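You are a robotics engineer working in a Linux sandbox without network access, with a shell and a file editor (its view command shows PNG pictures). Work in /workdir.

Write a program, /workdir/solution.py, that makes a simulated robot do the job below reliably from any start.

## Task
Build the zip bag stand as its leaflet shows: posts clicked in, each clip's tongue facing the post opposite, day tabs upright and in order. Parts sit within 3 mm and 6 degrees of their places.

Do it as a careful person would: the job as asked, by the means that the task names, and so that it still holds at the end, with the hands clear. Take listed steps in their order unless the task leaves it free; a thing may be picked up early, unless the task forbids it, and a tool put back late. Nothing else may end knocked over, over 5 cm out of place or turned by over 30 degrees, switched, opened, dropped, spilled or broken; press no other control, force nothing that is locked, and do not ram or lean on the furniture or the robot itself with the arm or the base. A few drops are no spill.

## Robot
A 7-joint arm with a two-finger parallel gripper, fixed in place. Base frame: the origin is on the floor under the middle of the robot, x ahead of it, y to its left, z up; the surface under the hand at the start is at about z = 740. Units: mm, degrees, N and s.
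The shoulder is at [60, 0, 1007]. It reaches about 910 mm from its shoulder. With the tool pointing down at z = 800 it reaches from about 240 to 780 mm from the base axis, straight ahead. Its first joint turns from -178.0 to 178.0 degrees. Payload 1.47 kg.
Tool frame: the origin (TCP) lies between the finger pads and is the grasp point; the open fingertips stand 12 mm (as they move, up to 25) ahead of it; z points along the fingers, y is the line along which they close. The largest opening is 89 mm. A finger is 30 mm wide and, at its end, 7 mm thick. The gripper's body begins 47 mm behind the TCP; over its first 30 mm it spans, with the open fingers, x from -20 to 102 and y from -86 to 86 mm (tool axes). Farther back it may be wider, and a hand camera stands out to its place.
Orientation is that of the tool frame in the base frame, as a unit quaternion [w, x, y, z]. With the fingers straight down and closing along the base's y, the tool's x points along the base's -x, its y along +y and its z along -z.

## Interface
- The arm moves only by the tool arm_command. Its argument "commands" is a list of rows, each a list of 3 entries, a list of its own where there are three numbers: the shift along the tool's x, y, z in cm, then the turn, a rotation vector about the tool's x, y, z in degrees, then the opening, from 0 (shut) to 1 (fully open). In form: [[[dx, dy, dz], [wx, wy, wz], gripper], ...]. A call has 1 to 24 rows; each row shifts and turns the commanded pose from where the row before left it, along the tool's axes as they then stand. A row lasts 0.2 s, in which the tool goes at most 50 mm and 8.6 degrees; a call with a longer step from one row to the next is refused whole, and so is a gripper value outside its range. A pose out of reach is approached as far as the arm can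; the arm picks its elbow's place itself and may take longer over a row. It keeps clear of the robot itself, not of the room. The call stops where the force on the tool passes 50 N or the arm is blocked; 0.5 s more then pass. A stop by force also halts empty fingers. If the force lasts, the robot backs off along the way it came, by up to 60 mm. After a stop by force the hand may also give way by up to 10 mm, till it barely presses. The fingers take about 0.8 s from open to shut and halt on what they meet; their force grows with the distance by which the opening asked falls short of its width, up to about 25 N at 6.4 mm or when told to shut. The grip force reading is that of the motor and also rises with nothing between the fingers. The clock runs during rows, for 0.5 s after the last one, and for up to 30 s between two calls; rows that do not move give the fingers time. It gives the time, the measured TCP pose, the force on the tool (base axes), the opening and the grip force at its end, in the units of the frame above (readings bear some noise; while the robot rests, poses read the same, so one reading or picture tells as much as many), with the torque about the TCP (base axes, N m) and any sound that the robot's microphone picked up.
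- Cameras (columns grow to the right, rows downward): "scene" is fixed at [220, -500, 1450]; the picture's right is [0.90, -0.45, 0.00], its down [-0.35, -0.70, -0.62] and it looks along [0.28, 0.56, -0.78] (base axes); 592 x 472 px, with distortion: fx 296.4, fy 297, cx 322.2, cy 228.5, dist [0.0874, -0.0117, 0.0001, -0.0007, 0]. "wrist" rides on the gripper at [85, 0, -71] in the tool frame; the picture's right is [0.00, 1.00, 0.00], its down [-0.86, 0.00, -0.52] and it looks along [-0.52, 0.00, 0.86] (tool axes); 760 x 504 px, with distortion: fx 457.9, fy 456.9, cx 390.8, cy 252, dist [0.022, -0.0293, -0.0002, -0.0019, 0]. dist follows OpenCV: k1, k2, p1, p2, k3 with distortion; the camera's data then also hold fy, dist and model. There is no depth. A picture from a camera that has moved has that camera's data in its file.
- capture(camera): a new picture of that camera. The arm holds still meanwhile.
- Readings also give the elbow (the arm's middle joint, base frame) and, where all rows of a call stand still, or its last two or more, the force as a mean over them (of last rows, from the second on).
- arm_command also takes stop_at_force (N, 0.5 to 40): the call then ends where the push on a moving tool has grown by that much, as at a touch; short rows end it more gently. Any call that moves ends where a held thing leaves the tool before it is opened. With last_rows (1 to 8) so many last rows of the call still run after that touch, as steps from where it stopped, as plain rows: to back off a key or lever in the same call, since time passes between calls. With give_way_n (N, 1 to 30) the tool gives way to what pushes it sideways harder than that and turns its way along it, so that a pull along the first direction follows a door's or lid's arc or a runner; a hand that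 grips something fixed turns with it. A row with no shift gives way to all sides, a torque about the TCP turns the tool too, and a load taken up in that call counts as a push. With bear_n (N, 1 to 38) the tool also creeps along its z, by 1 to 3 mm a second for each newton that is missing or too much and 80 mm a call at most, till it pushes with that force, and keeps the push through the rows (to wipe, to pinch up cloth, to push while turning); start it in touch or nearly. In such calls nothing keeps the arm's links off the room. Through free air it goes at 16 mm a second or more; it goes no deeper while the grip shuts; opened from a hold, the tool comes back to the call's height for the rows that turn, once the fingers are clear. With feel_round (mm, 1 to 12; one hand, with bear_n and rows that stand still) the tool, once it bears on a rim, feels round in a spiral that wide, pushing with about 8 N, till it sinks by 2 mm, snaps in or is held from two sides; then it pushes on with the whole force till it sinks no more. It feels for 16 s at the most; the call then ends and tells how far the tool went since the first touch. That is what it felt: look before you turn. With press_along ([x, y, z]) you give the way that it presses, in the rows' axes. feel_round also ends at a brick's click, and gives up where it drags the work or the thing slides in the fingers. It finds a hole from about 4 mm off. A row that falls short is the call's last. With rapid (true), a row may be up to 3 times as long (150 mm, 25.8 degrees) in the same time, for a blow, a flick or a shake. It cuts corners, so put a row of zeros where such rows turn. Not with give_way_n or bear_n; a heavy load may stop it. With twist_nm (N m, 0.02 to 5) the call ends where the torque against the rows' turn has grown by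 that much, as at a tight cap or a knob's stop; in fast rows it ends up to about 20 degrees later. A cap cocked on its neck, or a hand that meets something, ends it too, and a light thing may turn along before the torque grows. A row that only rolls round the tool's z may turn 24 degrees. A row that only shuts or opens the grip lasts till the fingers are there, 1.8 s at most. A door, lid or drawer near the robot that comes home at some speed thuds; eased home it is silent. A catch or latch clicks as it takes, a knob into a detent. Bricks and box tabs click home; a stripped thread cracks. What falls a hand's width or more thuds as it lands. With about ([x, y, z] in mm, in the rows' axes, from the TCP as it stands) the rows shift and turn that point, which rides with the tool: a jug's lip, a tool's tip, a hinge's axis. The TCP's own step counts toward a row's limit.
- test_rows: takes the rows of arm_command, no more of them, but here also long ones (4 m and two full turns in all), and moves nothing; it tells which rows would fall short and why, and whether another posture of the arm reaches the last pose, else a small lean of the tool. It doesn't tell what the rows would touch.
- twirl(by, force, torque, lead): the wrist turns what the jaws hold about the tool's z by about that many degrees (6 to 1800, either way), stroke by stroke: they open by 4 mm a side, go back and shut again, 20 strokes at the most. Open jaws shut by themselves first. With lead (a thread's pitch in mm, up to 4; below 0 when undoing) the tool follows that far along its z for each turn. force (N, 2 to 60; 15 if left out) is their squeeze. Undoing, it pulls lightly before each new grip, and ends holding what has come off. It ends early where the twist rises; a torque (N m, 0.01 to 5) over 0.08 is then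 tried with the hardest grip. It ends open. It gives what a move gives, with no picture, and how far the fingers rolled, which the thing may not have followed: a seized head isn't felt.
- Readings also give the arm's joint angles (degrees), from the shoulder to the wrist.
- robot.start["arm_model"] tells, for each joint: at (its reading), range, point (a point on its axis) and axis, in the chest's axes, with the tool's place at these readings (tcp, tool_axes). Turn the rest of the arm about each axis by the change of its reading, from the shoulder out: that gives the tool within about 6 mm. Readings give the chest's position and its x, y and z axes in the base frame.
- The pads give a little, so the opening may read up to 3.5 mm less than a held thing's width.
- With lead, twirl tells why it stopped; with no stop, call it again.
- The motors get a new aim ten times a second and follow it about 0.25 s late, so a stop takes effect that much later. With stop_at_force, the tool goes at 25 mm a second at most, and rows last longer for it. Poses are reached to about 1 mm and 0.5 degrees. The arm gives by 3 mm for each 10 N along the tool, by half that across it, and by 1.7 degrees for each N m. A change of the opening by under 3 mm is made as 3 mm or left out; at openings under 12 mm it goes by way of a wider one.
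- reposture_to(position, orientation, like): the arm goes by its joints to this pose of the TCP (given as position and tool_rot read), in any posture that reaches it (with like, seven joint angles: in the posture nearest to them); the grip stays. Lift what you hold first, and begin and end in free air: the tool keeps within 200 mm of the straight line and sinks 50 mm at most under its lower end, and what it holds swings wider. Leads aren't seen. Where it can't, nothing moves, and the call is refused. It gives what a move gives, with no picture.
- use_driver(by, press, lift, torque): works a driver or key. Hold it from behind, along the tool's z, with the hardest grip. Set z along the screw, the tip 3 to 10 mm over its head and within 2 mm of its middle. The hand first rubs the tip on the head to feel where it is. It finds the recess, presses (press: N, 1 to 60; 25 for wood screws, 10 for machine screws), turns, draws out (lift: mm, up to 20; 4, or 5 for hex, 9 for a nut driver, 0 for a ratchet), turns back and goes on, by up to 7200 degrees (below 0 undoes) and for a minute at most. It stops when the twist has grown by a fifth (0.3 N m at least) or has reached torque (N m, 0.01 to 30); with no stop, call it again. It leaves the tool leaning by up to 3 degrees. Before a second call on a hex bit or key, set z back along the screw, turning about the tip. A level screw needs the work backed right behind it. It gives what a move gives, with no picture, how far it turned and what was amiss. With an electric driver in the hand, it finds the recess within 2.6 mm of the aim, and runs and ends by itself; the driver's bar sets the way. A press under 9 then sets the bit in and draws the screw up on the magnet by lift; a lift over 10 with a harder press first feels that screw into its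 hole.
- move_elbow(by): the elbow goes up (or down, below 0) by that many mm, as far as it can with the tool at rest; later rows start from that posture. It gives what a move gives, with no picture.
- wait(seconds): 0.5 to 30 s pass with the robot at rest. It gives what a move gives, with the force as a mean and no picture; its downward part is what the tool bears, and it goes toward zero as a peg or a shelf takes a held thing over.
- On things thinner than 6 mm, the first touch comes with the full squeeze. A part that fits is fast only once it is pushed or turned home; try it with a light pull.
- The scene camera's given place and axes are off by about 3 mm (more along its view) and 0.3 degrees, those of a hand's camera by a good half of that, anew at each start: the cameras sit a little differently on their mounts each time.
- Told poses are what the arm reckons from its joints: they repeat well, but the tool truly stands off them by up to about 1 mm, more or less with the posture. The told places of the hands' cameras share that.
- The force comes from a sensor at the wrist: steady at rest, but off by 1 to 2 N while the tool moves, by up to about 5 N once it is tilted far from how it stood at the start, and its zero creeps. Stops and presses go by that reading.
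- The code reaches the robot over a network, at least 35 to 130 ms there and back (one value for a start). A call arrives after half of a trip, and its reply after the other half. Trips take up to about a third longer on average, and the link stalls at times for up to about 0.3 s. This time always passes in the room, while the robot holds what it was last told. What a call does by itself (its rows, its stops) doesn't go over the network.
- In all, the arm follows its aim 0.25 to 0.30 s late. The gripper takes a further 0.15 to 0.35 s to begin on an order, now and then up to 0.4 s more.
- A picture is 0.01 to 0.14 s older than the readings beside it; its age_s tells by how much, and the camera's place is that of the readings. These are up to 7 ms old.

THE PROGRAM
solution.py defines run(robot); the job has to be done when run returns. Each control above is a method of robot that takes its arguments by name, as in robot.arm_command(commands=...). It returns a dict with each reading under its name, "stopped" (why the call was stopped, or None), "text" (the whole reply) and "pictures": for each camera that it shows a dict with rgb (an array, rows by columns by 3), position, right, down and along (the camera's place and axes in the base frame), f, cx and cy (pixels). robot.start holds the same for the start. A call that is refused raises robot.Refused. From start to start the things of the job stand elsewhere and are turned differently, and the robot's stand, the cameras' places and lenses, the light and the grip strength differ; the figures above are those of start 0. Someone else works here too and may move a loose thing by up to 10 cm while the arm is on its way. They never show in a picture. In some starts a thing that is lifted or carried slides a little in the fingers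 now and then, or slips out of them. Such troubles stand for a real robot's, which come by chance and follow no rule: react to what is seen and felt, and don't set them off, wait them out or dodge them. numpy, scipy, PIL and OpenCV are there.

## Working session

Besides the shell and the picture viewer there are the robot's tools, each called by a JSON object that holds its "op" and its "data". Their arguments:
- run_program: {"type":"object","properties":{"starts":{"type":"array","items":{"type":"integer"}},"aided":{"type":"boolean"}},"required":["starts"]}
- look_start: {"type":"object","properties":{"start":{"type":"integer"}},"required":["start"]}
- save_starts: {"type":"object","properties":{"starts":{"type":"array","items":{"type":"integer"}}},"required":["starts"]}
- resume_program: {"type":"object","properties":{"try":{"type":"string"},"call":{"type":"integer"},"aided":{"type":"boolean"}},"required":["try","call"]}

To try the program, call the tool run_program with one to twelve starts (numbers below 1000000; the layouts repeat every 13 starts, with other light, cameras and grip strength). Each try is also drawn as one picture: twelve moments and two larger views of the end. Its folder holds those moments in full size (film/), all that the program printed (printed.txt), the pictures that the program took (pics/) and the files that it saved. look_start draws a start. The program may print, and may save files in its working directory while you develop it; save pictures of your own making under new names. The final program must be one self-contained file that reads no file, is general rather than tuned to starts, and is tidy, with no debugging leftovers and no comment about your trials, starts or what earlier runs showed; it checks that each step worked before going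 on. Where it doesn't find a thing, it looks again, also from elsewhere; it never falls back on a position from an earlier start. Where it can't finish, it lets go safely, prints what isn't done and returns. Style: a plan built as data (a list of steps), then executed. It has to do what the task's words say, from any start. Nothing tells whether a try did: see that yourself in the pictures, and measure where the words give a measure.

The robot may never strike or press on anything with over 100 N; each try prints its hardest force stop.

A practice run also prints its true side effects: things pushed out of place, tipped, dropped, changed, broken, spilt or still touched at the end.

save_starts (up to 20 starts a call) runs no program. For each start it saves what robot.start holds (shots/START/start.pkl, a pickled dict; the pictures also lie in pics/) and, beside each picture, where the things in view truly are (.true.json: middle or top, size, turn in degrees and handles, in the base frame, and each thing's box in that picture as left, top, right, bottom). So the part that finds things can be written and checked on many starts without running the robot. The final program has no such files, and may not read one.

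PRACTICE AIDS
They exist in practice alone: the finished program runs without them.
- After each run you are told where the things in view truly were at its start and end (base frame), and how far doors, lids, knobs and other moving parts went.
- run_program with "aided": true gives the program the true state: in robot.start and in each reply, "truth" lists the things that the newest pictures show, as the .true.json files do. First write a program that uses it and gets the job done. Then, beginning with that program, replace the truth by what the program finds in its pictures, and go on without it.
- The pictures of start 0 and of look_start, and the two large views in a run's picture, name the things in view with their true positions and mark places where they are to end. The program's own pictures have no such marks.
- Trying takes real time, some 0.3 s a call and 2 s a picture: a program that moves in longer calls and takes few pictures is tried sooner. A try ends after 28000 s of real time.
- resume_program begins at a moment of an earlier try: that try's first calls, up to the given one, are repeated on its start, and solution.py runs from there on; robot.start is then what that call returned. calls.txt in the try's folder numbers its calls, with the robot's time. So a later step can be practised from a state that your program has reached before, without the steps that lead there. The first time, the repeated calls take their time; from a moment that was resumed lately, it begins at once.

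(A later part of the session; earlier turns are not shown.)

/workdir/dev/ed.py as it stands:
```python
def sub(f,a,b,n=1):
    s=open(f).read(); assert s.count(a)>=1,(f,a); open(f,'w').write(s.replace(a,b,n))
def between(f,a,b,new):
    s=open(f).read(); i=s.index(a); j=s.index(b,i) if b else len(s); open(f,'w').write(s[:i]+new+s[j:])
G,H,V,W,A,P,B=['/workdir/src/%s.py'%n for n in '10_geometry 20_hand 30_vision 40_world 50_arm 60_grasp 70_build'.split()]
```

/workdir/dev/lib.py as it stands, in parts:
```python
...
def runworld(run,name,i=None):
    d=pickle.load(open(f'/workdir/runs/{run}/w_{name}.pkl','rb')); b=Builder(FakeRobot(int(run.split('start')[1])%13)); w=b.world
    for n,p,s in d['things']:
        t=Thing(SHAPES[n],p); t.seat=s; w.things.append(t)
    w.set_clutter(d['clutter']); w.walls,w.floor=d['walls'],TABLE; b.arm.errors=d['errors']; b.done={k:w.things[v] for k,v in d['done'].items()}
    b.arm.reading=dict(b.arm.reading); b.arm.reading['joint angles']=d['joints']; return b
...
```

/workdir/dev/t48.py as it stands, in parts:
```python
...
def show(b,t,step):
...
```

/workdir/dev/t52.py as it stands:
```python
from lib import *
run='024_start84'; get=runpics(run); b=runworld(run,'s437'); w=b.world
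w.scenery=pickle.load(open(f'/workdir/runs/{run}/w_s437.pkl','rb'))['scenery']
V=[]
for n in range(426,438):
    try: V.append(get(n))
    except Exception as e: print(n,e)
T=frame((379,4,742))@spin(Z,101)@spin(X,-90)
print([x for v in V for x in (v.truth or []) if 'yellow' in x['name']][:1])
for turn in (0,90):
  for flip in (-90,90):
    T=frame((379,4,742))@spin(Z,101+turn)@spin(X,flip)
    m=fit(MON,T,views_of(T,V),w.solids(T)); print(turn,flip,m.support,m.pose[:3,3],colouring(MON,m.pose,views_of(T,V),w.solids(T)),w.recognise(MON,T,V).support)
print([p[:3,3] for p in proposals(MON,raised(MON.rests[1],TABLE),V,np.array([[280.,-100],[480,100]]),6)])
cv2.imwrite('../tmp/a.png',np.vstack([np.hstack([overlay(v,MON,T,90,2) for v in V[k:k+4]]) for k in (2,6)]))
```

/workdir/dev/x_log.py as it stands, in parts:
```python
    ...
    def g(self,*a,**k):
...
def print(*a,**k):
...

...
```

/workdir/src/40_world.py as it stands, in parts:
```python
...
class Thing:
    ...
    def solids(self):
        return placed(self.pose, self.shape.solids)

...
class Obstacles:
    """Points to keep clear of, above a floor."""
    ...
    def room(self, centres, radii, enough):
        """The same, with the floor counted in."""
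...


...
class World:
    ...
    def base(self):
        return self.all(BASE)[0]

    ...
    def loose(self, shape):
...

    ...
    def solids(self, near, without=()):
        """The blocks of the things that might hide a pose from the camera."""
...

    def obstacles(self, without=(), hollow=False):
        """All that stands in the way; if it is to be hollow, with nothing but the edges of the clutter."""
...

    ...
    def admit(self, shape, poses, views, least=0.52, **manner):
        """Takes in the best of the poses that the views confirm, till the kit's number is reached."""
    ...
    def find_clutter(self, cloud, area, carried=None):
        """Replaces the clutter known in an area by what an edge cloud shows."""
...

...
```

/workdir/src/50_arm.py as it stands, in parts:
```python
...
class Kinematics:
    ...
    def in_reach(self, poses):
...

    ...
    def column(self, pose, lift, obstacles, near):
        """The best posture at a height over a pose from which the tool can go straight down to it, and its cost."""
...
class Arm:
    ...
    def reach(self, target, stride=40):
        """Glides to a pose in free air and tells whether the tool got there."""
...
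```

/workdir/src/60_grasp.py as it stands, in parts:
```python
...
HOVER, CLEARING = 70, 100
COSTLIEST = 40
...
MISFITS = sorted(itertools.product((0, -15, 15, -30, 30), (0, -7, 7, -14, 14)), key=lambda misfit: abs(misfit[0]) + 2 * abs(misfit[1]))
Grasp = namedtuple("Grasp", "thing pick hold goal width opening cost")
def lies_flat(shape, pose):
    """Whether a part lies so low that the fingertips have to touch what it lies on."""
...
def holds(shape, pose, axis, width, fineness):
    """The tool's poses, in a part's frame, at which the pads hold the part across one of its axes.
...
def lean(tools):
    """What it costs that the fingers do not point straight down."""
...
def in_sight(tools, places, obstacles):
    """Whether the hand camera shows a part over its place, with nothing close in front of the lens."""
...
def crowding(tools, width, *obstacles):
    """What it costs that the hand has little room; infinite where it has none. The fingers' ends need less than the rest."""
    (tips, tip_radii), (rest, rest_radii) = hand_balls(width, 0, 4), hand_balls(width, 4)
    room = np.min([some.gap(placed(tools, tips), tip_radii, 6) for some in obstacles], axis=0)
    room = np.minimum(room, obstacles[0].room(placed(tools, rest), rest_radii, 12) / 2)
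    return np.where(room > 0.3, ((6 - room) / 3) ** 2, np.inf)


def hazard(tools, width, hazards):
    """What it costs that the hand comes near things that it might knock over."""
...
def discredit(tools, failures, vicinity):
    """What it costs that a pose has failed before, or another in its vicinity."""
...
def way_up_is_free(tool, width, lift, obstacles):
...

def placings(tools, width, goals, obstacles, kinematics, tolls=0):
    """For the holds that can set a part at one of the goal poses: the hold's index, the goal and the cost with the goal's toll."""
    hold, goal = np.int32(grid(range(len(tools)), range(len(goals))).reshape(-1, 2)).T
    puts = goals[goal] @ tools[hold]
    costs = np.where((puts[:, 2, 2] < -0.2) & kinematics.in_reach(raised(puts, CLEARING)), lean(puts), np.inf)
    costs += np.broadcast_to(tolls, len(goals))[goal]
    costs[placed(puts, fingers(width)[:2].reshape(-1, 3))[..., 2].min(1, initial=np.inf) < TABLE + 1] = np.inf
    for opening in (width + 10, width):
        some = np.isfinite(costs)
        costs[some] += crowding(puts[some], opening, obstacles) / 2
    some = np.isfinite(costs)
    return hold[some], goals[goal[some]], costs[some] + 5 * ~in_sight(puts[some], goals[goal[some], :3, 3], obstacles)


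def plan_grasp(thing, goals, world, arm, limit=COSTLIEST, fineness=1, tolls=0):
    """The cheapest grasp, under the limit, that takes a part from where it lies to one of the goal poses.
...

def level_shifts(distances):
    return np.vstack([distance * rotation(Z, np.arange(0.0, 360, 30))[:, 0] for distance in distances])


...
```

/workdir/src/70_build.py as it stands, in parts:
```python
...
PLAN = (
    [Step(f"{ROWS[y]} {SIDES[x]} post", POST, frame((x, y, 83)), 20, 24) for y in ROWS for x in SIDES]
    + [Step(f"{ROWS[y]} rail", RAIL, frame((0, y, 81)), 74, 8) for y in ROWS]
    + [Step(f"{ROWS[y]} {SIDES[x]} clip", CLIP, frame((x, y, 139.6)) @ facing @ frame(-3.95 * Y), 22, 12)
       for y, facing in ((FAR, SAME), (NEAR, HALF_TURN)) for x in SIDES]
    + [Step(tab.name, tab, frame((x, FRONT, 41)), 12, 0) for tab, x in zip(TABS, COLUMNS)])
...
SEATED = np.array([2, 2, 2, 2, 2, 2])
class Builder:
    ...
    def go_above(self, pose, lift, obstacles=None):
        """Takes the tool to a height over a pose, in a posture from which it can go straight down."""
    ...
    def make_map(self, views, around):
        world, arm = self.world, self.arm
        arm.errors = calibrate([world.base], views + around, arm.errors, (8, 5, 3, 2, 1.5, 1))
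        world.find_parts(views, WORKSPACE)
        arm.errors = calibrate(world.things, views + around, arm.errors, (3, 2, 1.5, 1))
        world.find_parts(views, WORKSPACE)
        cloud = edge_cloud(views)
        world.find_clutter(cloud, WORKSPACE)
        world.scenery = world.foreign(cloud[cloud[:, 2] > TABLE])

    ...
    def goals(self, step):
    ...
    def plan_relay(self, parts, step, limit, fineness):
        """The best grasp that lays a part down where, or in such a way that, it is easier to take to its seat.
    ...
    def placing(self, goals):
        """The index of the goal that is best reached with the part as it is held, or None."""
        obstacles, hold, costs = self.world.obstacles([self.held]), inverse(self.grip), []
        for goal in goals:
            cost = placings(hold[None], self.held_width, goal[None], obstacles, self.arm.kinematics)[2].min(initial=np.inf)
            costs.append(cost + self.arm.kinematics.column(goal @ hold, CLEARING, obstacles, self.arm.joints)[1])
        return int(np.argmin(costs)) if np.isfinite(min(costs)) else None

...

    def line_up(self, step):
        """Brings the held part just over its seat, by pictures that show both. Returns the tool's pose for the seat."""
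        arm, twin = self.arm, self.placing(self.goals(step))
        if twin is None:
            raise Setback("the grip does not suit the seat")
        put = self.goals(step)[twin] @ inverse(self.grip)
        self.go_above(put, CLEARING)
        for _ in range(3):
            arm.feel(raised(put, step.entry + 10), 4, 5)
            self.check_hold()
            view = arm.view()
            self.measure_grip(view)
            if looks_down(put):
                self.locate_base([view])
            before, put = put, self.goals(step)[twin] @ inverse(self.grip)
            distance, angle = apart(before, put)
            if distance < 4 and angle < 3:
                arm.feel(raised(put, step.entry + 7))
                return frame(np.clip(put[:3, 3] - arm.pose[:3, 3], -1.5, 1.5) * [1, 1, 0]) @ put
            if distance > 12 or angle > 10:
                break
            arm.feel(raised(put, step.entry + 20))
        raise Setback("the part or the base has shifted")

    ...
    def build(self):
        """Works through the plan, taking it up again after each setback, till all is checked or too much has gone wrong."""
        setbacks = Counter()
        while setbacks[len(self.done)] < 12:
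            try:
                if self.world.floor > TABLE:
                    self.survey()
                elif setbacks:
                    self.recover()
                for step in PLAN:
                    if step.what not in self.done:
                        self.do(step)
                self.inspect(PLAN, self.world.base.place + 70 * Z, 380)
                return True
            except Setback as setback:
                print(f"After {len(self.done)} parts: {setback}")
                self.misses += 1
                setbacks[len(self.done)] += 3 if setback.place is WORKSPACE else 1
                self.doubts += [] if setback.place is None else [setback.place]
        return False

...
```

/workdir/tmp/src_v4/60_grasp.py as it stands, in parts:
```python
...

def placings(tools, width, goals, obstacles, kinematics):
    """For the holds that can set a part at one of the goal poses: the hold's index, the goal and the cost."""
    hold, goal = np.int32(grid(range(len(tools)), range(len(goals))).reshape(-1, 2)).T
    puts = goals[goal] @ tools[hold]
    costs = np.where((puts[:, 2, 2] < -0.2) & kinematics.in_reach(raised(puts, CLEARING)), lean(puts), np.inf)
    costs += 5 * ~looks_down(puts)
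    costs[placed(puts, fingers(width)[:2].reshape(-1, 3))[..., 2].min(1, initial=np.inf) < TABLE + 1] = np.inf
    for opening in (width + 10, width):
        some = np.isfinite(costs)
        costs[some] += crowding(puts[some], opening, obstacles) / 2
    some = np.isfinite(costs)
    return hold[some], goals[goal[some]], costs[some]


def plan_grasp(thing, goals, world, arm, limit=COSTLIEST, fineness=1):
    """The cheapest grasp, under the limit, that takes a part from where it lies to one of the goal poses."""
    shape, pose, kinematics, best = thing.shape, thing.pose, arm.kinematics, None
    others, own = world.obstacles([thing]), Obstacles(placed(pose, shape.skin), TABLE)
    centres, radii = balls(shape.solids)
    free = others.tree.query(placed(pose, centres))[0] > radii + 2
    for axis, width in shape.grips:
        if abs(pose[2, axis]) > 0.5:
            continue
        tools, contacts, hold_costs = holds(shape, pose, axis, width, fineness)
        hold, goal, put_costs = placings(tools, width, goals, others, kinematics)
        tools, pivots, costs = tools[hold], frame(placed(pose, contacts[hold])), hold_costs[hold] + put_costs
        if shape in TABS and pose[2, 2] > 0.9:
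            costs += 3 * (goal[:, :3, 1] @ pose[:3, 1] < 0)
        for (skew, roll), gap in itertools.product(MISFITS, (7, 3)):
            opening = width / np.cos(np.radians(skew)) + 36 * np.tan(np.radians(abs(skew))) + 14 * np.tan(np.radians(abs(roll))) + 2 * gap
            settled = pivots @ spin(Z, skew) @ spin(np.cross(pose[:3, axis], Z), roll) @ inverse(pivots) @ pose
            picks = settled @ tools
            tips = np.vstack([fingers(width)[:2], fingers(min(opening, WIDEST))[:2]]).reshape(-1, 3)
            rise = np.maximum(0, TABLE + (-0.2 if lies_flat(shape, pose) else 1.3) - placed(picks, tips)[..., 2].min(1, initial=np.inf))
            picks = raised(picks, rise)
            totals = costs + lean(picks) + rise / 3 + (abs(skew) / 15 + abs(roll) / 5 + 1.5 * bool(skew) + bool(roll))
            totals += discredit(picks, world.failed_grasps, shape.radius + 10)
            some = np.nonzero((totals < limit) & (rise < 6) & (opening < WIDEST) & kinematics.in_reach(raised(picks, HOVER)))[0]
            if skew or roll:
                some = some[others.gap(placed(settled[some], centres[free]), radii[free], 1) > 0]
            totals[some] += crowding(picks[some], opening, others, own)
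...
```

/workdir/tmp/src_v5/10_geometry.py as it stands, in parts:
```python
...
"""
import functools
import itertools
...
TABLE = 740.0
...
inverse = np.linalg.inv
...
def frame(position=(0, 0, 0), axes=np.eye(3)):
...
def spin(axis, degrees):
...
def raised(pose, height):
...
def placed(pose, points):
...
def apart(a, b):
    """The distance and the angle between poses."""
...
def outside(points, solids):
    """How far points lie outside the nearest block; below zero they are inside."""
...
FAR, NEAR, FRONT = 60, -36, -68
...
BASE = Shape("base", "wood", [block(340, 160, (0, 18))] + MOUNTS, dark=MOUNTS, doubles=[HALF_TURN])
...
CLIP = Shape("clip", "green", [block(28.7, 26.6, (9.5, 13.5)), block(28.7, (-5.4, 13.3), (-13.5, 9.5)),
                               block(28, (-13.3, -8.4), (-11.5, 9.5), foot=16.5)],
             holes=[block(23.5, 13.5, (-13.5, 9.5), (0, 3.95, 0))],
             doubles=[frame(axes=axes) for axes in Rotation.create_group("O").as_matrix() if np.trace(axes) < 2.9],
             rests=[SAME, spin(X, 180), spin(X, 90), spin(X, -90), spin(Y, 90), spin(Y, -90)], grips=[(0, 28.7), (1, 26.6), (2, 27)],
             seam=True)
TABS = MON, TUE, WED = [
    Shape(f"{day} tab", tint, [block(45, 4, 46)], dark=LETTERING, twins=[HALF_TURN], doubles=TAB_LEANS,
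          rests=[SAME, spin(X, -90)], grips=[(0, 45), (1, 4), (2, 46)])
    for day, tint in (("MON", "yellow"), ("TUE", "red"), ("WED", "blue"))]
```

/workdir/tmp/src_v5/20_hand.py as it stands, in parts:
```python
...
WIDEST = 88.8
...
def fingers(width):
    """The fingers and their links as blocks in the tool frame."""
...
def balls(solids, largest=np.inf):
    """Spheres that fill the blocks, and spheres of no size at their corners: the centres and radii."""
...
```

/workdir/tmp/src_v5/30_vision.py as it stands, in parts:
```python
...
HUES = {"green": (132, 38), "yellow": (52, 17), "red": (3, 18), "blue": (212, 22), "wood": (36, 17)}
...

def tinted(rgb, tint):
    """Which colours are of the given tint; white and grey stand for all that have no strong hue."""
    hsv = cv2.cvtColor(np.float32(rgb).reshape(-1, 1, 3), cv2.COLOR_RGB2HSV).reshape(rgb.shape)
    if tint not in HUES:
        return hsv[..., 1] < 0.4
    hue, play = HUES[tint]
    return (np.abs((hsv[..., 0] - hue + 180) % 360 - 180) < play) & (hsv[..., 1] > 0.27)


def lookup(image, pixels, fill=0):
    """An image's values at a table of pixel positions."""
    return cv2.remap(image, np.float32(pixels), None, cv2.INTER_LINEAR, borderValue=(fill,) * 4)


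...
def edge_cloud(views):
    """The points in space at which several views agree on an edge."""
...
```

View /workdir/tmp/a.png

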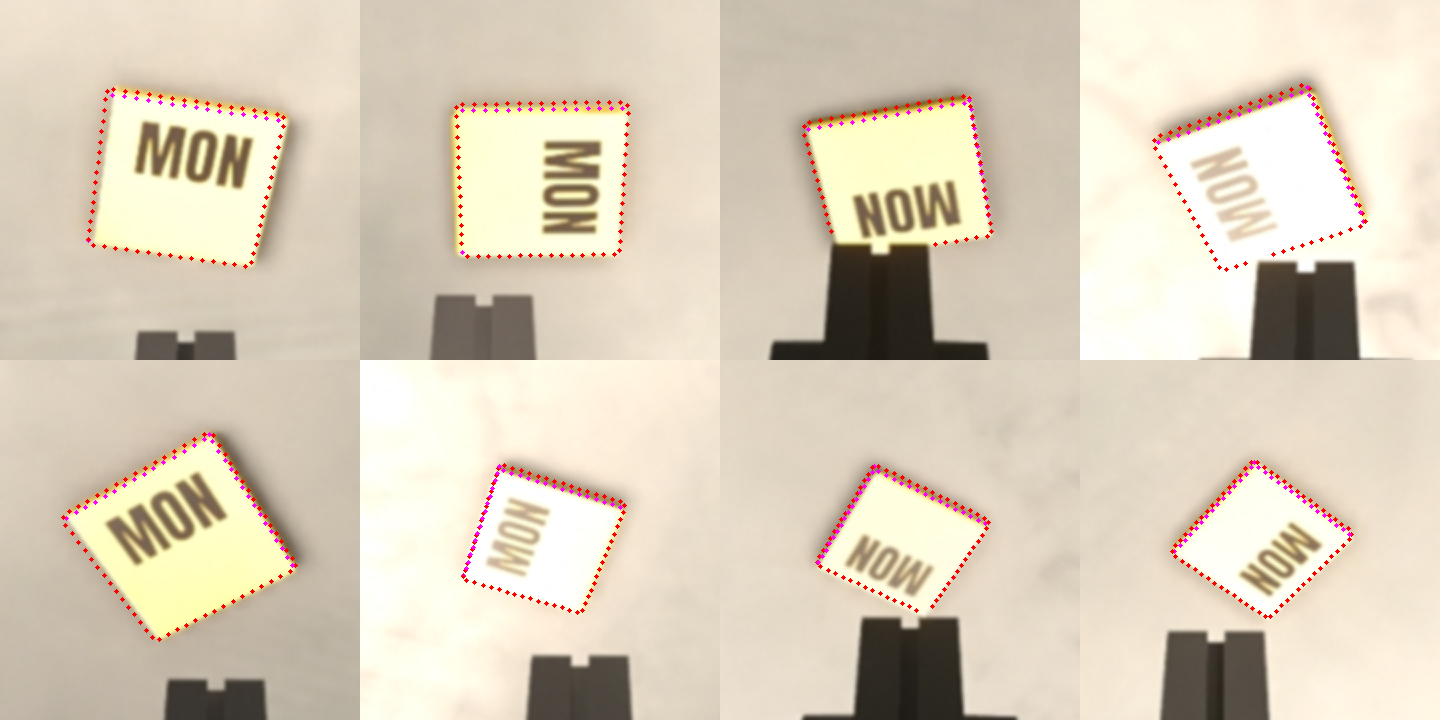

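```bash
cd /workdir/dev; python3 - <<'E'
from ed import *
between(V,'''def tinted(rgb, tint):''','''def lookup''','''def tinted(rgb, tint):
    """Which colours are of the given tint; white and grey stand for all that have no strong hue. Glare pales a tint."""
    hsv = cv2.cvtColor(np.float32(rgb).reshape(-1, 1, 3), cv2.COLOR_RGB2HSV).reshape(rgb.shape)
    if tint not in HUES:
        return hsv[..., 1] < 0.4
    (hue, play), glare = HUES[tint], (rgb > 247).sum(-1) > 1
    return (np.abs((hsv[..., 0] - hue + 180) % 360 - 180) < play) & (hsv[..., 1] > np.where(glare, 0.1, 0.27))


''')
sub(B,'''        cloud = edge_cloud(views)
        world.find_clutter(cloud, area, self.held)
''','''        for step in PLAN:
            if step.what not in self.done and step.shape in world.lacking:
                world.admit(step.shape, self.goals(step)[:1], views, spread=SEATED)
        cloud = edge_cloud(views)
        world.find_clutter(cloud, area, self.held)
''')
E
python3 t52.py | head -5
cat > t53.py <<'E'
from t48 import *
b=runworld('022_start84','front_middle_clip'); w=b.world; rng=np.random.default_rng(int(sys.argv[1]))
t=w.loose(CLIP)[0]; step=PLAN[12]; n=0
while n<6:
    pose=w.base.pose@frame((rng.uniform(-140,140),rng.uniform(-20,45),18))@spin(Z,rng.uniform(0,360))@CLIP.rests[rng.integers(6)]
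    if outside(placed(pose,CLIP.skin),np.vstack([placed(w.base.pose,BASE.solids[1:])])).min()<0: continue
    n+=1; t.pose=pose; print((inverse(w.base.pose)@pose)[:2,3].round(),end=' '); show(b,t,step)
E
(python3 t53.py 1 > ../tmp/o1.txt &  python3 t53.py 2 > ../tmp/o2.txt; wait); cat ../tmp/o1.txt ../tmp/o2.txt
```

```text
[{'name': 'yellow day tab', 'centre': [379.0, 4.0, 742.0], 'size': [45.0, 4.0, 46.0], 'yaw': 101.0, 'tilt': 90, 'foot_top_z': [740.0, 744.0]}]
0 -90 0.7423284497501905 [378.98   4.01 741.64] (np.float64(0.6191520467836257), np.float64(0.7338127367424242)) 0.7423284497501905
0 90 0.7423284497501905 [378.98   4.01 741.64] (np.float64(0.5787545787545788), np.float64(0.997720425765003)) 0.7423284497501905
90 -90 0.7516382065722526 [378.96   3.84 741.97] (np.float64(0.5897435897435898), np.float64(0.9026988636363636)) 0.7516382065722526
90 90 0.7421676625080595 [378.97   3.84 741.98] (np.float64(0.5934065934065934), np.float64(0.8844105113636364)) 0.7421676625080595
Still running in the background as job /tmp/bash_jobs.1000/8674e4a139e2 (pid 18978).
```

```bash
top -bn1 | head -12; cat /workdir/tmp/o1.txt /workdir/tmp/o2.txt
```

```text
top - 08:46:06 up 15:42,  0 users,  load average: 2.16, 2.02, 1.41
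Tasks: 85 total, 3 running, 82 sleep, 0 d-sleep, 0 stopped, 0 zombie
%Cpu(s): 97.6 us,  0.0 sy,  0.0 ni,  0.0 id,  0.0 wa,  0.0 hi,  0.0 si,  2.4 st 
MiB Mem :   3984.7 total,   3171.4 free,    778.2 used,    278.0 buff/cache     
MiB Swap:      0.0 total,      0.0 free,      0.0 used.   3206.6 avail Mem 

  PID USER      PR  NI    VIRT    RES    SHR S  %CPU  %MEM     TIME+ COMMAND
18986 agent     20   0  575528 265604  50476 R  98.6   6.5  13:41.84 python3.13
18987 agent     20   0  599104 289152  50456 R  98.6   7.1  13:41.36 python3.13
    1 root      10 -10   67128  14560   9888 S   0.0   0.4   3:05.36 process_a+
    2 root      20   0       0      0      0 S   0.0   0.0   0:00.01 kthreadd
    3 root      20   0       0      0      0 S   0.0   0.0   0:00.00 pool_work+
```

```bash
kill -INT 18986 18987; sleep 3; cat /workdir/tmp/o1.txt /workdir/tmp/o2.txt; cat /tmp/bash_jobs.1000/8674e4a139e2/stderr | tail -30 | cut -c1-150; pkill -f t53.py; cd /workdir/dev; cat > t54.py <<'E'
from t48 import *
import cProfile,pstats
b=runworld('022_start84','front_middle_clip'); w=b.world; t=w.loose(CLIP)[0]; step=PLAN[12]
t.pose=w.base.pose@frame((50,10,18))@spin(Z,25)@CLIP.rests[2]
pr=cProfile.Profile(); pr.enable(); g=plan_grasp(t,b.goals(step),w,b.arm); g2=b.plan_relay([t],step,40,1); pr.disable(); print(g and g.cost,g2 and g2.cost)
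pstats.Stats(pr).sort_stats('cumtime').print_stats(14)
E
timeout 200 python3 t54.py | cut -c1-130
```

```text
[-67.  -1.] clip [592. -84. 771.] (np.float64(12.9), False, 17) None 229+37s
[28. 27.] clip [ 620. -178.  771.] (np.float64(10.5), True, 9) (True, array([-12., -22.,   0.]), array([-0.,  0., -1.])) 270+15s
   then (np.float64(7.5), True, 6)
[-125.   -2.] clip [590. -26. 771.] (np.float64(9.8), False, 6) None 23+7s
[-98.   8.] Traceback (most recent call last):
  File "/workdir/dev/t53.py", line 7, in <module>
    n+=1; t.pose=pose; print((inverse(w.base.pose)@pose)[:2,3].round(),end=' '); show(b,t,step)
                                                                                 ~~~~^^^^^^^^^^
  File "/workdir/dev/t48.py", line 4, in show
    w=b.world; t0=time.process_time(); g,d=b.best_grasp([t],step); t1=time.process_time(); p=plan_nudge(t,w,b.arm,80)
                                           ~~~~~~~~~~~~^^^^^^^^^^
  File "/workdir/src/70_build.py", line 217, in best_grasp
    grasp = self.plan_relay(parts, step, best.cost - 0.5 if best else COSTLIEST, fineness)
  File "/workdir/src/70_build.py", line 206, in plan_relay
    best = plan_grasp(part, layings[some], world, arm, best.cost - 0.5 if best else limit, fineness, tolls[some]) or best
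           ~~~~~~~~~~^^^^^^^^^^^^^^^^^^^^^^^^^^^^^^^^^^^^^^^^^^^^^^^^^^^^^^^^^^^^^^^^^^^^^^^^^^^^^^^^^^^^^^^^^^^^
  File "/workdir/src/60_grasp.py", line 150, in plan_grasp
    some = some[others.gap(placed(settled[some], centres[free]), radii[free], 1) > 0]
                ~~~~~~~~~~^^^^^^^^^^^^^^^^^^^^^^^^^^^^^^^^^^^^^^^^^^^^^^^^^^^^^^
  File "/workdir/src/40_world.py", line 54, in gap
    gaps[..., some] = self.tree.query(centres[..., some, :], distance_upper_bound=radius + enough)[0] - radius
                      ~~~~~~~~~~~~~~~^^^^^^^^^^^^^^^^^^^^^^^^^^^^^^^^^^^^^^^^^^^^^^^^^^^^^^^^^^^^^
  File "scipy/spatial/_ckdtree.pyx", line 829, in scipy.spatial._ckdtree.cKDTree.query
    def _reshape_dispatcher(a, /, shape=None, order=None, *, newshape=None,
    
KeyboardInterrupt
17.32004443231957 9.503967753151901
         4695986 function calls (4695970 primitive calls) in 22.138 seconds

   Ordered by: cumulative time
   List reduced from 215 to 14 due to restriction <14>

   ncalls  tottime  percall  cumtime  percall filename:lineno(function)
       26    0.135    0.005   22.110    0.850 /workdir/src/60_grasp.py:117(plan_grasp)
        1    0.013    0.013   18.699   18.699 /workdir/src/70_build.py:194(plan_relay)
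     4506   13.729    0.003   14.422    0.003 /workdir/src/40_world.py:49(gap)
      732    0.023    0.000   11.790    0.016 /workdir/src/60_grasp.py:78(crowding)
     2034    0.042    0.000    7.321    0.004 /workdir/src/40_world.py:57(room)
      434    0.129    0.000    5.253    0.012 /workdir/src/50_arm.py:104(column)
       52    0.019    0.000    2.948    0.057 /workdir/src/60_grasp.py:103(placings)
      868    0.609    0.001    2.838    0.003 /workdir/src/50_arm.py:74(postures)
    24463    0.790    0.000    2.267    0.000 /workdir/src/10_geometry.py:42(rotation)
     2646    0.048    0.000    1.941    0.001 /workdir/src/50_arm.py:63(forward)
    19390    0.163    0.000    1.860    0.000 /workdir/src/50_arm.py:49(joint)
     2646    0.076    0.000    1.835    0.001 /workdir/src/50_arm.py:53(chain)
    21168    0.035    0.000    1.758    0.000 /workdir/src/50_arm.py:54(<genexpr>)
```

```bash
cd /workdir/dev; python3 - <<'E'
from ed import *
sub(P,'''    room = np.minimum(room, obstacles[0].room(placed(tools, rest), rest_radii, 12) / 2)
''','''    fits = room > 0.3
    room[fits] = np.minimum(room[fits], obstacles[0].room(placed(tools[fits], rest), rest_radii, 12) / 2)
''')
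between(P,'''def placings(''','''def level_shifts''','''def placings(tools, width, goals, obstacles, kinematics):
    """What it costs to set a part at each of the goal poses: a table with a row for each hold."""
    puts = goals @ tools[:, None]
    costs = np.where((puts[..., 2, 2] < -0.2) & kinematics.in_reach(raised(puts, CLEARING)), lean(puts), np.inf)
    costs[placed(puts, fingers(width)[:2].reshape(-1, 3))[..., 2].min(-1) < TABLE + 1] = np.inf
    for opening in (width + 10, width):
        some = np.isfinite(costs)
        costs[some] += crowding(puts[some], opening, obstacles) / 2
    some = np.isfinite(costs)
    costs[some] += 5 * ~in_sight(puts[some], goals[np.nonzero(some)[1], :3, 3], obstacles)
    return costs


def plan_grasp(thing, goals, world, arm, limit=COSTLIEST, fineness=1, tolls=0):
    """The cheapest grasp, under the limit, that takes a part from where it lies to one of the goal poses, each with its toll.

    The fingers may meet the part a little askew and turn it as they shut. Each failure nearby makes room count for more.
    """
    shape, pose, kinematics, best = thing.shape, thing.pose, arm.kinematics, None
    others, own = world.obstacles([thing]), Obstacles(thing.skin, TABLE)
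    wariness = 1 + sum(apart(pose, failure)[0] < shape.radius + 30 for failure in world.failed_grasps)
    slack = 3 if lies_flat(shape, pose) else 0
    centres, radii = balls(shape.solids)
    free = others.tree.query(placed(pose, centres))[0] > radii + 2
    if shape in TABS and pose[2, 2] > 0.9:
        tolls = tolls + 3 * (goals[:, :3, 1] @ pose[:3, 1] < 0)
    for axis, width in shape.grips:
        if abs(pose[2, axis]) > 0.5:
            continue
        tools, contacts, hold_costs = holds(shape, pose, axis, width, fineness)
        table = hold_costs[:, None] + placings(tools, width, goals, others, kinematics) + tolls
        some = (table < limit).any(1)
        tools, pivots, table = tools[some], frame(placed(pose, contacts[some])), table[some]
        costs = table.min(1, initial=np.inf)
        for (skew, roll), gap in itertools.product(MISFITS, (7, 3)):
            misfit = (skew / 15) ** 2 + abs(roll) / 5 + 1.5 * bool(skew) + bool(roll)
            opening = width / np.cos(np.radians(skew)) + np.tan(np.radians(np.abs([skew, roll]))) @ [36, 14] + 2 * gap
            if costs.min(initial=np.inf) + misfit > limit or opening > WIDEST:
                continue
            settled = pivots @ spin(Z, skew) @ spin(np.cross(pose[:3, axis], Z), roll) @ inverse(pivots) @ pose
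            tips = np.vstack([fingers(width)[:2], fingers(opening)[:2]]).reshape(-1, 3)
            rise = np.maximum(0, TABLE + 1.3 - slack - placed(settled @ tools, tips)[..., 2].min(1))
            picks = raised(settled @ tools, rise)
            totals = costs + lean(picks) + rise / 3 + misfit + discredit(picks, world.failed_grasps, shape.radius + 10)
            some = np.nonzero((totals < limit) & (rise < 6) & kinematics.in_reach(raised(picks, HOVER)))[0]
            totals[some] += wariness * crowding(raised(picks[some], slack), opening, others, own)
            some = some[totals[some] < limit]
            if skew or roll:
                some = some[others.gap(placed(settled[some], centres[free]), radii[free], 1) > 0]
            totals[some] += crowding(raised(picks[some], slack), width, others) / 4 + hazard(picks[some], opening, world.hazards)
            for index in some[np.argsort(totals[some])][:12]:
                if totals[index] < limit and way_up_is_free(picks[index], opening, HOVER, others):
                    posture, strain = kinematics.column(picks[index], HOVER, others, arm.joints)
                    for goal in np.argsort(table[index])[:4]:
                        put, total = goals[goal] @ tools[index], totals[index] + table[index, goal] - costs[index] + strain - 2
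                        if total + 1 < limit and way_up_is_free(put, width + 10, CLEARING, others):
                            total += kinematics.column(put, CLEARING, others, posture)[1]
                            if total < limit:
                                hold = inverse(settled[index]) @ picks[index]
                                best, limit = Grasp(thing, picks[index], hold, goals[goal], width, opening, total), total - 0.2
    return best


''')
between(B,'''        obstacles, hold, costs = self.world.obstacles([self.held])''','''        return int(np.argmin(costs))''','''        kinematics, obstacles, hold = self.arm.kinematics, self.world.obstacles([self.held]), inverse(self.grip)
        costs = placings(hold[None], self.held_width, goals, obstacles, kinematics)[0]
        costs += [kinematics.column(goal @ hold, CLEARING, obstacles, self.arm.joints)[1] for goal in goals]
''')
sub(B,'''        put = self.goals(step)[twin] @ inverse(self.grip)
        self.go_above(put, CLEARING)
''','''        put = self.goals(step)[twin] @ inverse(self.grip)
        if step.shape in TABS:
            self.go_round(raised(put, CLEARING))
        self.go_above(put, CLEARING)
''')
sub(B,'''    def line_up(self, step):''','''    def go_round(self, pose):
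        """Goes round the stand to the front of a pose. A tab that fell between the rows would be out of reach."""
        base = self.world.base.pose
        (x, y, _), (column, _, height) = placed(inverse(base), np.array([self.arm.pose[:3, 3], pose[:3, 3]]))
        side, front = np.copysign(220, x), FRONT - 55
        corners = [(side, 120)] * int(y > FAR and abs(x) < 180) + [(side, front), (column, front)] * int(y > FRONT + 20)
        for corner in corners:
            with contextlib.suppress(NoWay):
                self.go_above(frame(placed(base, np.array([[*corner, height]]))[0], pose[:3, :3]), 0)

    def line_up(self, step):''')
sub(G,'import functools','import contextlib\nimport functools')
E
timeout 200 python3 t54.py | cut -c1-130 | head -14; (timeout 500 python3 t26.py 5 8 > ../tmp/o1.txt & timeout 500 python3 t53.py 1 > ../tmp/o2.txt; wait); cat ../tmp/o1.txt ../tmp/o2.txt
```

```text
17.320044432319566 9.5039677531519
         4586356 function calls (4586340 primitive calls) in 16.867 seconds

   Ordered by: cumulative time
   List reduced from 206 to 14 due to restriction <14>

   ncalls  tottime  percall  cumtime  percall filename:lineno(function)
       26    0.117    0.004   16.838    0.648 /workdir/src/60_grasp.py:117(plan_grasp)
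        1    0.013    0.013   14.283   14.283 /workdir/src/70_build.py:194(plan_relay)
     4204    8.960    0.002    9.544    0.002 /workdir/src/40_world.py:49(gap)
      732    0.030    0.000    8.508    0.012 /workdir/src/60_grasp.py:78(crowding)
      434    0.141    0.000    5.246    0.012 /workdir/src/50_arm.py:104(column)
     2034    0.035    0.000    5.067    0.002 /workdir/src/40_world.py:57(room)
       52    0.013    0.000    2.882    0.055 /workdir/src/60_grasp.py:104(placings)
5 relays 3 cpu 85 jumps 74 limit hits 0 q4 [ 32 156] q6 [ 21 106]
   front left post RELAY at [453. -10.] cost 8.1 tilt 17/17 open 36/22 (7+0s)
   back middle clip RELAY at [ 708. -428.] cost 10.4 tilt 33/30 open 36/27 (37+0s)
   front right clip RELAY at [ 753. -453.] cost 11.7 tilt 30/30 open 53/29 (26+0s)
8 relays 3 cpu 44 jumps 82 limit hits 0 q4 [ 38 153] q6 [ 17 125]
   back left post RELAY at [ 463. -111.] cost 6.6 tilt 17/75 open 36/22 (8+0s)
   front left post RELAY at [728. 170.] cost 7.0 tilt 3/2 open 28/22 (14+0s)
```

```bash
cd /workdir; ls; ls src dev runs | head -150; wc -l src/*
```

```text
dev
pics
runs
shots
solution.py
src
start0
tmp
dev:
base.py
build.py
drops.py
e1.py
e2.py
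e3.py
e4.py
e5.py
ed.py
kin.py
lib.py
measure.py
measure2.py
measure3.py
measure4.py
mounts.json
ortho.py
pics.py
prep_resume.py
rep.py
show.sh
t1.py
t10.py
t11.py
t12.py
t13.py
t14.py
t2.py
t20.py
t21.py
t22.py
t23.py
t24.py
t25.py
t26.py
t27.py
t28.py
t29.py
t3.py
t30.py
t31.py
t32.py
t33.py
t34.py
t35.py
t36.py
t37.py
t38.py
t39.py
t4.py
t40.py
t41.py
t42.py
t43.py
t44.py
t45.py
t46.py
t47.py
t48.py
t49.py
t5.py
t50.py
t51.py
t52.py
t53.py
t54.py
t6.py
t7.py
t8.py
t9.py
tabs.py
util.py
vis.py
x_drop.py
x_inject.py
x_log.py
x_mast.py
x_off.py
x_probe.py
x_refuse.py
x_rep.py
x_rep2.py
x_resume.py
x_survey.py

runs:
002_start0
003_start0
004_start0
005_start1
005_start10
005_start11
005_start12
005_start2
005_start3
005_start4
005_start5
005_start6
005_start7
005_start8
005_start9
006_start0
007_start0
008_start0
009_start0
009_start4
011_start0
012_start0
016_start2
017_start0
017_start11
017_start16
017_start23
017_start25
017_start5
017_start6
018_start0
019_start0
020_start15
020_start16
020_start23
020_start25
020_start26
020_start31
020_start32
021_start16
021_start17
021_start20
021_start26
021_start32
021_start34
021_start67
022_start78
022_start79
022_start82
022_start83
022_start84
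022_start87
022_start89
024_start84

src:
10_geometry.py
20_hand.py
30_vision.py
40_world.py
50_arm.py
60_grasp.py
70_build.py
   219 src/10_geometry.py
    45 src/20_hand.py
   372 src/30_vision.py
   261 src/40_world.py
   313 src/50_arm.py
   245 src/60_grasp.py
   564 src/70_build.py
  2019 total
```

```bash
cd /workdir; cat src/10_geometry.py src/20_hand.py
```

```text
"""Builds the zip bag stand as its leaflet shows.

The hand camera surveys the table. The kit's parts are found by fitting their shapes to the
pictures' edges, and all else becomes a cloud of obstacle points. Each step of PLAN is then
done by picking a part, seating it under force guard and checking it in a new picture.
Lengths are in mm, angles in degrees, forces in N, and poses are 4 x 4 matrices.
"""
import contextlib
import functools
import itertools
from collections import Counter, namedtuple

import cv2
import numpy as np
from scipy import ndimage
from scipy.sparse import csgraph
from scipy.spatial import cKDTree
from scipy.spatial.transform import Rotation

TABLE = 740.0
X, Y, Z = np.eye(3)
SAME = np.eye(4)
inverse = np.linalg.inv


# ---------------------------------------------------------------- geometry

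def unit(vectors):
    return vectors / np.maximum(np.linalg.norm(vectors, axis=-1, keepdims=True), 1e-9)


def dot(a, b):
    return (a * b).sum(-1)


def frame(position=(0, 0, 0), axes=np.eye(3)):
    position = np.asarray(position, float)
    pose = np.zeros(np.broadcast_shapes(position.shape[:-1], axes.shape[:-2]) + (4, 4))
    pose[..., :3, :3], pose[..., :3, 3], pose[..., 3, 3] = axes, position, 1
    return pose


def rotation(axis, degrees):
    cross = np.cross(np.eye(3), unit(np.asarray(axis, float))[..., None, :])
    angle = np.radians(degrees)[..., None, None]
    return np.eye(3) + np.sin(angle) * cross + (1 - np.cos(angle)) * (cross @ cross)


def spin(axis, degrees):
    return frame(axes=rotation(axis, degrees))


def raised(pose, height):
    return frame(np.multiply.outer(height, Z)) @ pose


def twist(motion):
    """The pose reached by a shift (first three numbers) and a rotation vector (last three)."""
    return frame(motion[..., :3], rotation(motion[..., 3:], np.linalg.norm(motion[..., 3:], axis=-1)))


def moved(pose, motion, axes=np.eye(3)):
    """The pose shifted along the given axes and turned about them at its own origin."""
    pivot = frame(pose[:3, 3], axes)
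    return pivot @ twist(motion) @ inverse(pivot) @ pose


def turned(pose, vectors):
    return vectors @ np.swapaxes(pose[..., :3, :3], -1, -2)


def placed(pose, points):
    return turned(pose, points) + pose[..., None, :3, 3]


def apart(a, b):
    """The distance and the angle between poses."""
    cosine = ((a[..., :3, :3] * b[..., :3, :3]).sum((-1, -2)) - 1) / 2
    return np.linalg.norm(a[..., :3, 3] - b[..., :3, 3], axis=-1), np.degrees(np.arccos(np.clip(cosine, -1, 1)))


def grid(*axes):
    return np.array(list(itertools.product(*axes)), float)


def spaced(low, high, step):
    """The middles of equal pieces of a span, each about one step long."""
    count = max(1, round((high - low) / step))
    return low + (np.arange(count) + 0.5) * (high - low) / count


# ---------------------------------------------------------------- shapes

FACES = np.array([[0, 1, 3, 2], [4, 6, 7, 5], [0, 4, 5, 1], [2, 3, 7, 6], [0, 2, 6, 4], [1, 5, 7, 3]])
NO_SOLIDS = np.zeros((0, 8, 3))


def block(x, y, z, at=(0, 0, 0), foot=None):
    """A box's corners. A span is a width or (low, high); foot is its width in x at the bottom."""
    corners = grid(*[(-span / 2, span / 2) if np.isscalar(span) else span for span in (x, y, z)])
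    if foot:
        corners[::2, 0] = np.sign(corners[::2, 0]) * foot / 2
    return corners + at


def planes(solids):
    """The outward normals and the offsets of the blocks' faces."""
    faces = solids[:, FACES]
    normals = unit(np.cross(faces[:, :, 2] - faces[:, :, 0], faces[:, :, 3] - faces[:, :, 1]))
    return normals, dot(normals, faces[:, :, 0])


def outside(points, solids):
    """How far points lie outside the nearest block; below zero they are inside."""
    normals, offsets = planes(solids)
    heights = points.reshape(-1, 3) @ normals.reshape(-1, 3).T - offsets.ravel()
    return heights.reshape(points.shape[:-1] + offsets.shape).max(-1).min(-1, initial=1e3)


def hidden(eye, points, solids):
    """Which points the blocks hide from the eye."""
    normals, offsets = planes(solids)
    rate = ((points - eye) @ normals.reshape(-1, 3).T).reshape((len(points),) + offsets.shape) + 1e-9
    along = (offsets - 0.1 - normals @ eye) / rate
    enter, leave = np.where(rate < 0, along, 0).max(-1), np.where(rate > 0, along, 1).min(-1)
    return (enter < leave).any(-1)


def surface(solids, step):
    """Points spread over the blocks' outer faces, and their normals."""
    points, normals = [], []
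    for face, normal in zip(solids[:, FACES].reshape(-1, 4, 3), planes(solids)[0].reshape(-1, 3)):
        u, v = grid(*[np.linspace(0, 1, 2 + int(np.linalg.norm(face[k] - face[0]) / step)) for k in (1, 3)]).T
        points.append(np.stack([(1 - u) * (1 - v), u * (1 - v), u * v, (1 - u) * v], 1) @ face)
        normals.append(np.tile(normal, (len(u), 1)))
    points, normals = np.vstack(points), np.vstack(normals)
    free = outside(points + 0.2 * normals, solids) > 0
    return points[free], normals[free]


class Shape:
    """A thing made of blocks, with its edges and colours as the camera should find them.

    holes are cut out of the solids, and the faces inside the dark blocks are darker than the rest.
    twins are the turns that leave the thing as it is, doubles those that leave it nearly so.
    rests are the turns in which it can lie on a level top; grips are the axes to grip it across, with its widths.
    seam tells that a line shows where the first block joins the others.
    """

    def __init__(self, name, tint, solids, holes=NO_SOLIDS, dark=NO_SOLIDS, twins=(), doubles=(), rests=(), grips=(),
                 seam=False):
        self.name, self.tint, self.grips, self.seam = name, tint, grips, seam
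        self.solids, self.holes, self.dark = np.array(solids), np.array(holes), np.array(dark)
        self.twins, self.doubles = np.array([SAME, *twins]), np.array([SAME, *doubles])
        self.corners = self.solids.reshape(-1, 3)
        self.radius = np.linalg.norm(self.corners, axis=1).max()
        self.rests = [raised(rest, -placed(rest, self.corners)[:, 2].min()) for rest in rests or [SAME]]
        self.skin = surface(self.solids, 3)[0]
        self.trace_edges()
        points, normals = surface(self.solids, max(3, self.radius / 25))
        inner = cKDTree(self.edges).query(points)[0] > 1.9
        self.patches, self.patch_normals = points[inner], normals[inner]
        self.patch_dark = outside(self.patches, np.vstack([self.holes, self.dark])) < 0.1

    def filled(self, points):
        return (outside(points, self.solids) < 0) & (outside(points, self.holes) > 0)

    def trace_edges(self):
        """Samples the outer creases, the rims of holes and the seam."""
        samples = []
        blocks = np.vstack([self.solids, self.holes])
        for index, (corners, normals) in enumerate(zip(blocks, planes(blocks)[0])):
            for a, b in itertools.combinations(range(6), 2):
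                if a // 2 != b // 2:
                    start, end = corners[np.intersect1d(FACES[a], FACES[b])]
                    length = np.linalg.norm(end - start)
                    samples += [(start + s * unit(end - start), unit(end - start), normals[a], normals[b],
                                 np.full(3, index >= len(self.solids)))
                                for s in spaced(0, length, max(3, length / 20, self.radius / 40))]
        points, tangents, first, second, rim = np.array(samples).transpose(1, 0, 2)
        around = points[:, None] + 0.2 * grid((-1, 1), (-1, 1)) @ np.stack([first, second], 1)
        count = self.filled(around).sum(1)
        border = (count == 2) & (outside(around[:, 0], self.solids[:1]) < 0) & self.seam
        keep = (count == 1) | border
        self.edges, self.tangents = points[keep], tangents[keep]
        self.sides, self.marked = np.stack([first, second], 1)[keep], (border | (rim[:, 0] > 0))[keep]


HALF_TURN = spin(Z, 180)
COLUMNS = (-115, 0, 115)
FAR, NEAR, FRONT = 60, -36, -68
SOCKETS, SLOTS = grid(COLUMNS, (FAR, NEAR), [0]), grid(COLUMNS, [FRONT], [0])
RINGS, RACK_SOCKETS, HOLDER_SLOTS = grid(COLUMNS, [0], [0]), grid((-29, 29), (-52, 0, 52), [0]), grid([0], (-38, 0, 38), [0])
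MOUNTS = [block(31.8, 21.8, (18, 38), at) for at in SOCKETS] + [block(53.4, 11.8, (18, 30), at) for at in SLOTS]
POST_FOOT = block(22, 12, (-65, -45))
LETTERING = [block(31, 0.1, (1, 18), (0, y, 0)) for y in (-2.08, 2.08)]
TAB_LEANS = frame(-23 * Z) @ spin(X, np.array([-8, 8])) @ frame(23 * Z)

BASE = Shape("base", "wood", [block(340, 160, (0, 18))] + MOUNTS, dark=MOUNTS, doubles=[HALF_TURN])
RACK = Shape("post rack", "grey", [block(100, 136, (0, 8))] + [block(30, 20, (8, 30), at) for at in RACK_SOCKETS],
             holes=[block(24, 14, (8, 30), at) for at in RACK_SOCKETS], twins=[HALF_TURN])
HOLDER = Shape("tab holder", "grey", [block(64, 104, (0, 6))] + [block(53, 11, (6, 20), at) for at in HOLDER_SLOTS],
               twins=[HALF_TURN])
POST = Shape("post", "white", [POST_FOOT, block(22, 12, (-45, 65)), block(30, 18, (-15, -9))], dark=[POST_FOOT],
             twins=[HALF_TURN], doubles=[spin(Y, 180)], rests=[spin(X, 92.3), SAME, spin(Y, 93.1)], grips=[(0, 22), (1, 12)],
             seam=True)
RAIL = Shape("rail", "grey", [block(33.6, 23.6, 14, at) for at in RINGS] + [block(81.4, 14, 14, (x, 0, 0)) for x in (-57.5, 57.5)],
             holes=[block(24.6, 14.6, 14, at) for at in RINGS], twins=[HALF_TURN, spin(X, 180), spin(Y, 180)],
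             rests=[SAME, spin(X, 90)], grips=[(1, 14), (1, 23.6), (2, 14)])
CLIP = Shape("clip", "green", [block(28.7, 26.6, (9.5, 13.5)), block(28.7, (-5.4, 13.3), (-13.5, 9.5)),
                               block(28, (-13.3, -8.4), (-11.5, 9.5), foot=16.5)],
             holes=[block(23.5, 13.5, (-13.5, 9.5), (0, 3.95, 0))],
             doubles=[frame(axes=axes) for axes in Rotation.create_group("O").as_matrix() if np.trace(axes) < 2.9],
             rests=[SAME, spin(X, 180), spin(X, 90), spin(X, -90), spin(Y, 90), spin(Y, -90)], grips=[(0, 28.7), (1, 26.6), (2, 27)],
             seam=True)
TABS = MON, TUE, WED = [
    Shape(f"{day} tab", tint, [block(45, 4, 46)], dark=LETTERING, twins=[HALF_TURN], doubles=TAB_LEANS,
          rests=[SAME, spin(X, -90)], grips=[(0, 45), (1, 4), (2, 46)])
    for day, tint in (("MON", "yellow"), ("TUE", "red"), ("WED", "blue"))]


# ---------------------------------------------------------------- the hand

WIDEST = 88.8
CAMERA = frame((85, 0, -71), np.array([[0, 1, 0], [-0.8566, 0, -0.5161], [-0.5161, 0, 0.8566]]).T)


def fingertip(width):
    """How far the fingertips stand ahead of the TCP at an opening."""
    return np.sqrt(55 ** 2 - (width / 2 - 9) ** 2) - 30


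def fingers(width):
    """The fingers and their links as blocks in the tool frame."""
    sections = [(30, 0, 7, -8, 0), (30, 0, 14.5, -41, -6.5), (34, 1, 21, -55, -39), (34, 1, 36, -72, -52)]
    return np.array([block(across, sorted(side * (width / 2 + np.array([inner, outer]))), fingertip(width) + np.array([back, front]))
                     for across, inner, outer, back, front in sections for side in (-1, 1)])


def hand(width):
    """The fingers, the gripper's body, its plug, the wrist and the camera with its stalk."""
    body = [block(40, max(102, width + 84), (-100, -47)), block(76, 104, (-153, -77)), block((-66, -34), 50, (-140, -86)),
            block(90, 90, (-295, -150)), block((30, 100), 18, (-118, -80)), placed(CAMERA, block(28, 28, (-28, 0)))]
    return np.vstack([fingers(width), body])


def balls(solids, largest=np.inf):
    """Spheres that fill the blocks, and spheres of no size at their corners: the centres and radii."""
    centres, radii = [solids.reshape(-1, 3)], [np.zeros(8 * len(solids))]
    for corners in solids:
        spans = corners[[4, 2, 1]] - corners[0]
        lengths = np.linalg.norm(spans, axis=1)
        radius = min(lengths.min() / 2, largest)
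        steps = grid(*[np.linspace(radius, length - radius, 1 + int(np.ceil((length - 2.1 * radius) / (1.3 * radius))))
                       for length in lengths])
        centres.append(corners[0] + steps @ unit(spans))
        radii.append(np.full(len(steps), 1.12 * radius))
    return np.vstack(centres), np.concatenate(radii)


@functools.cache
def hand_balls(width, first=0, end=None):
    """The spheres of some of the hand's blocks."""
    return balls(hand(width)[first:end])
```

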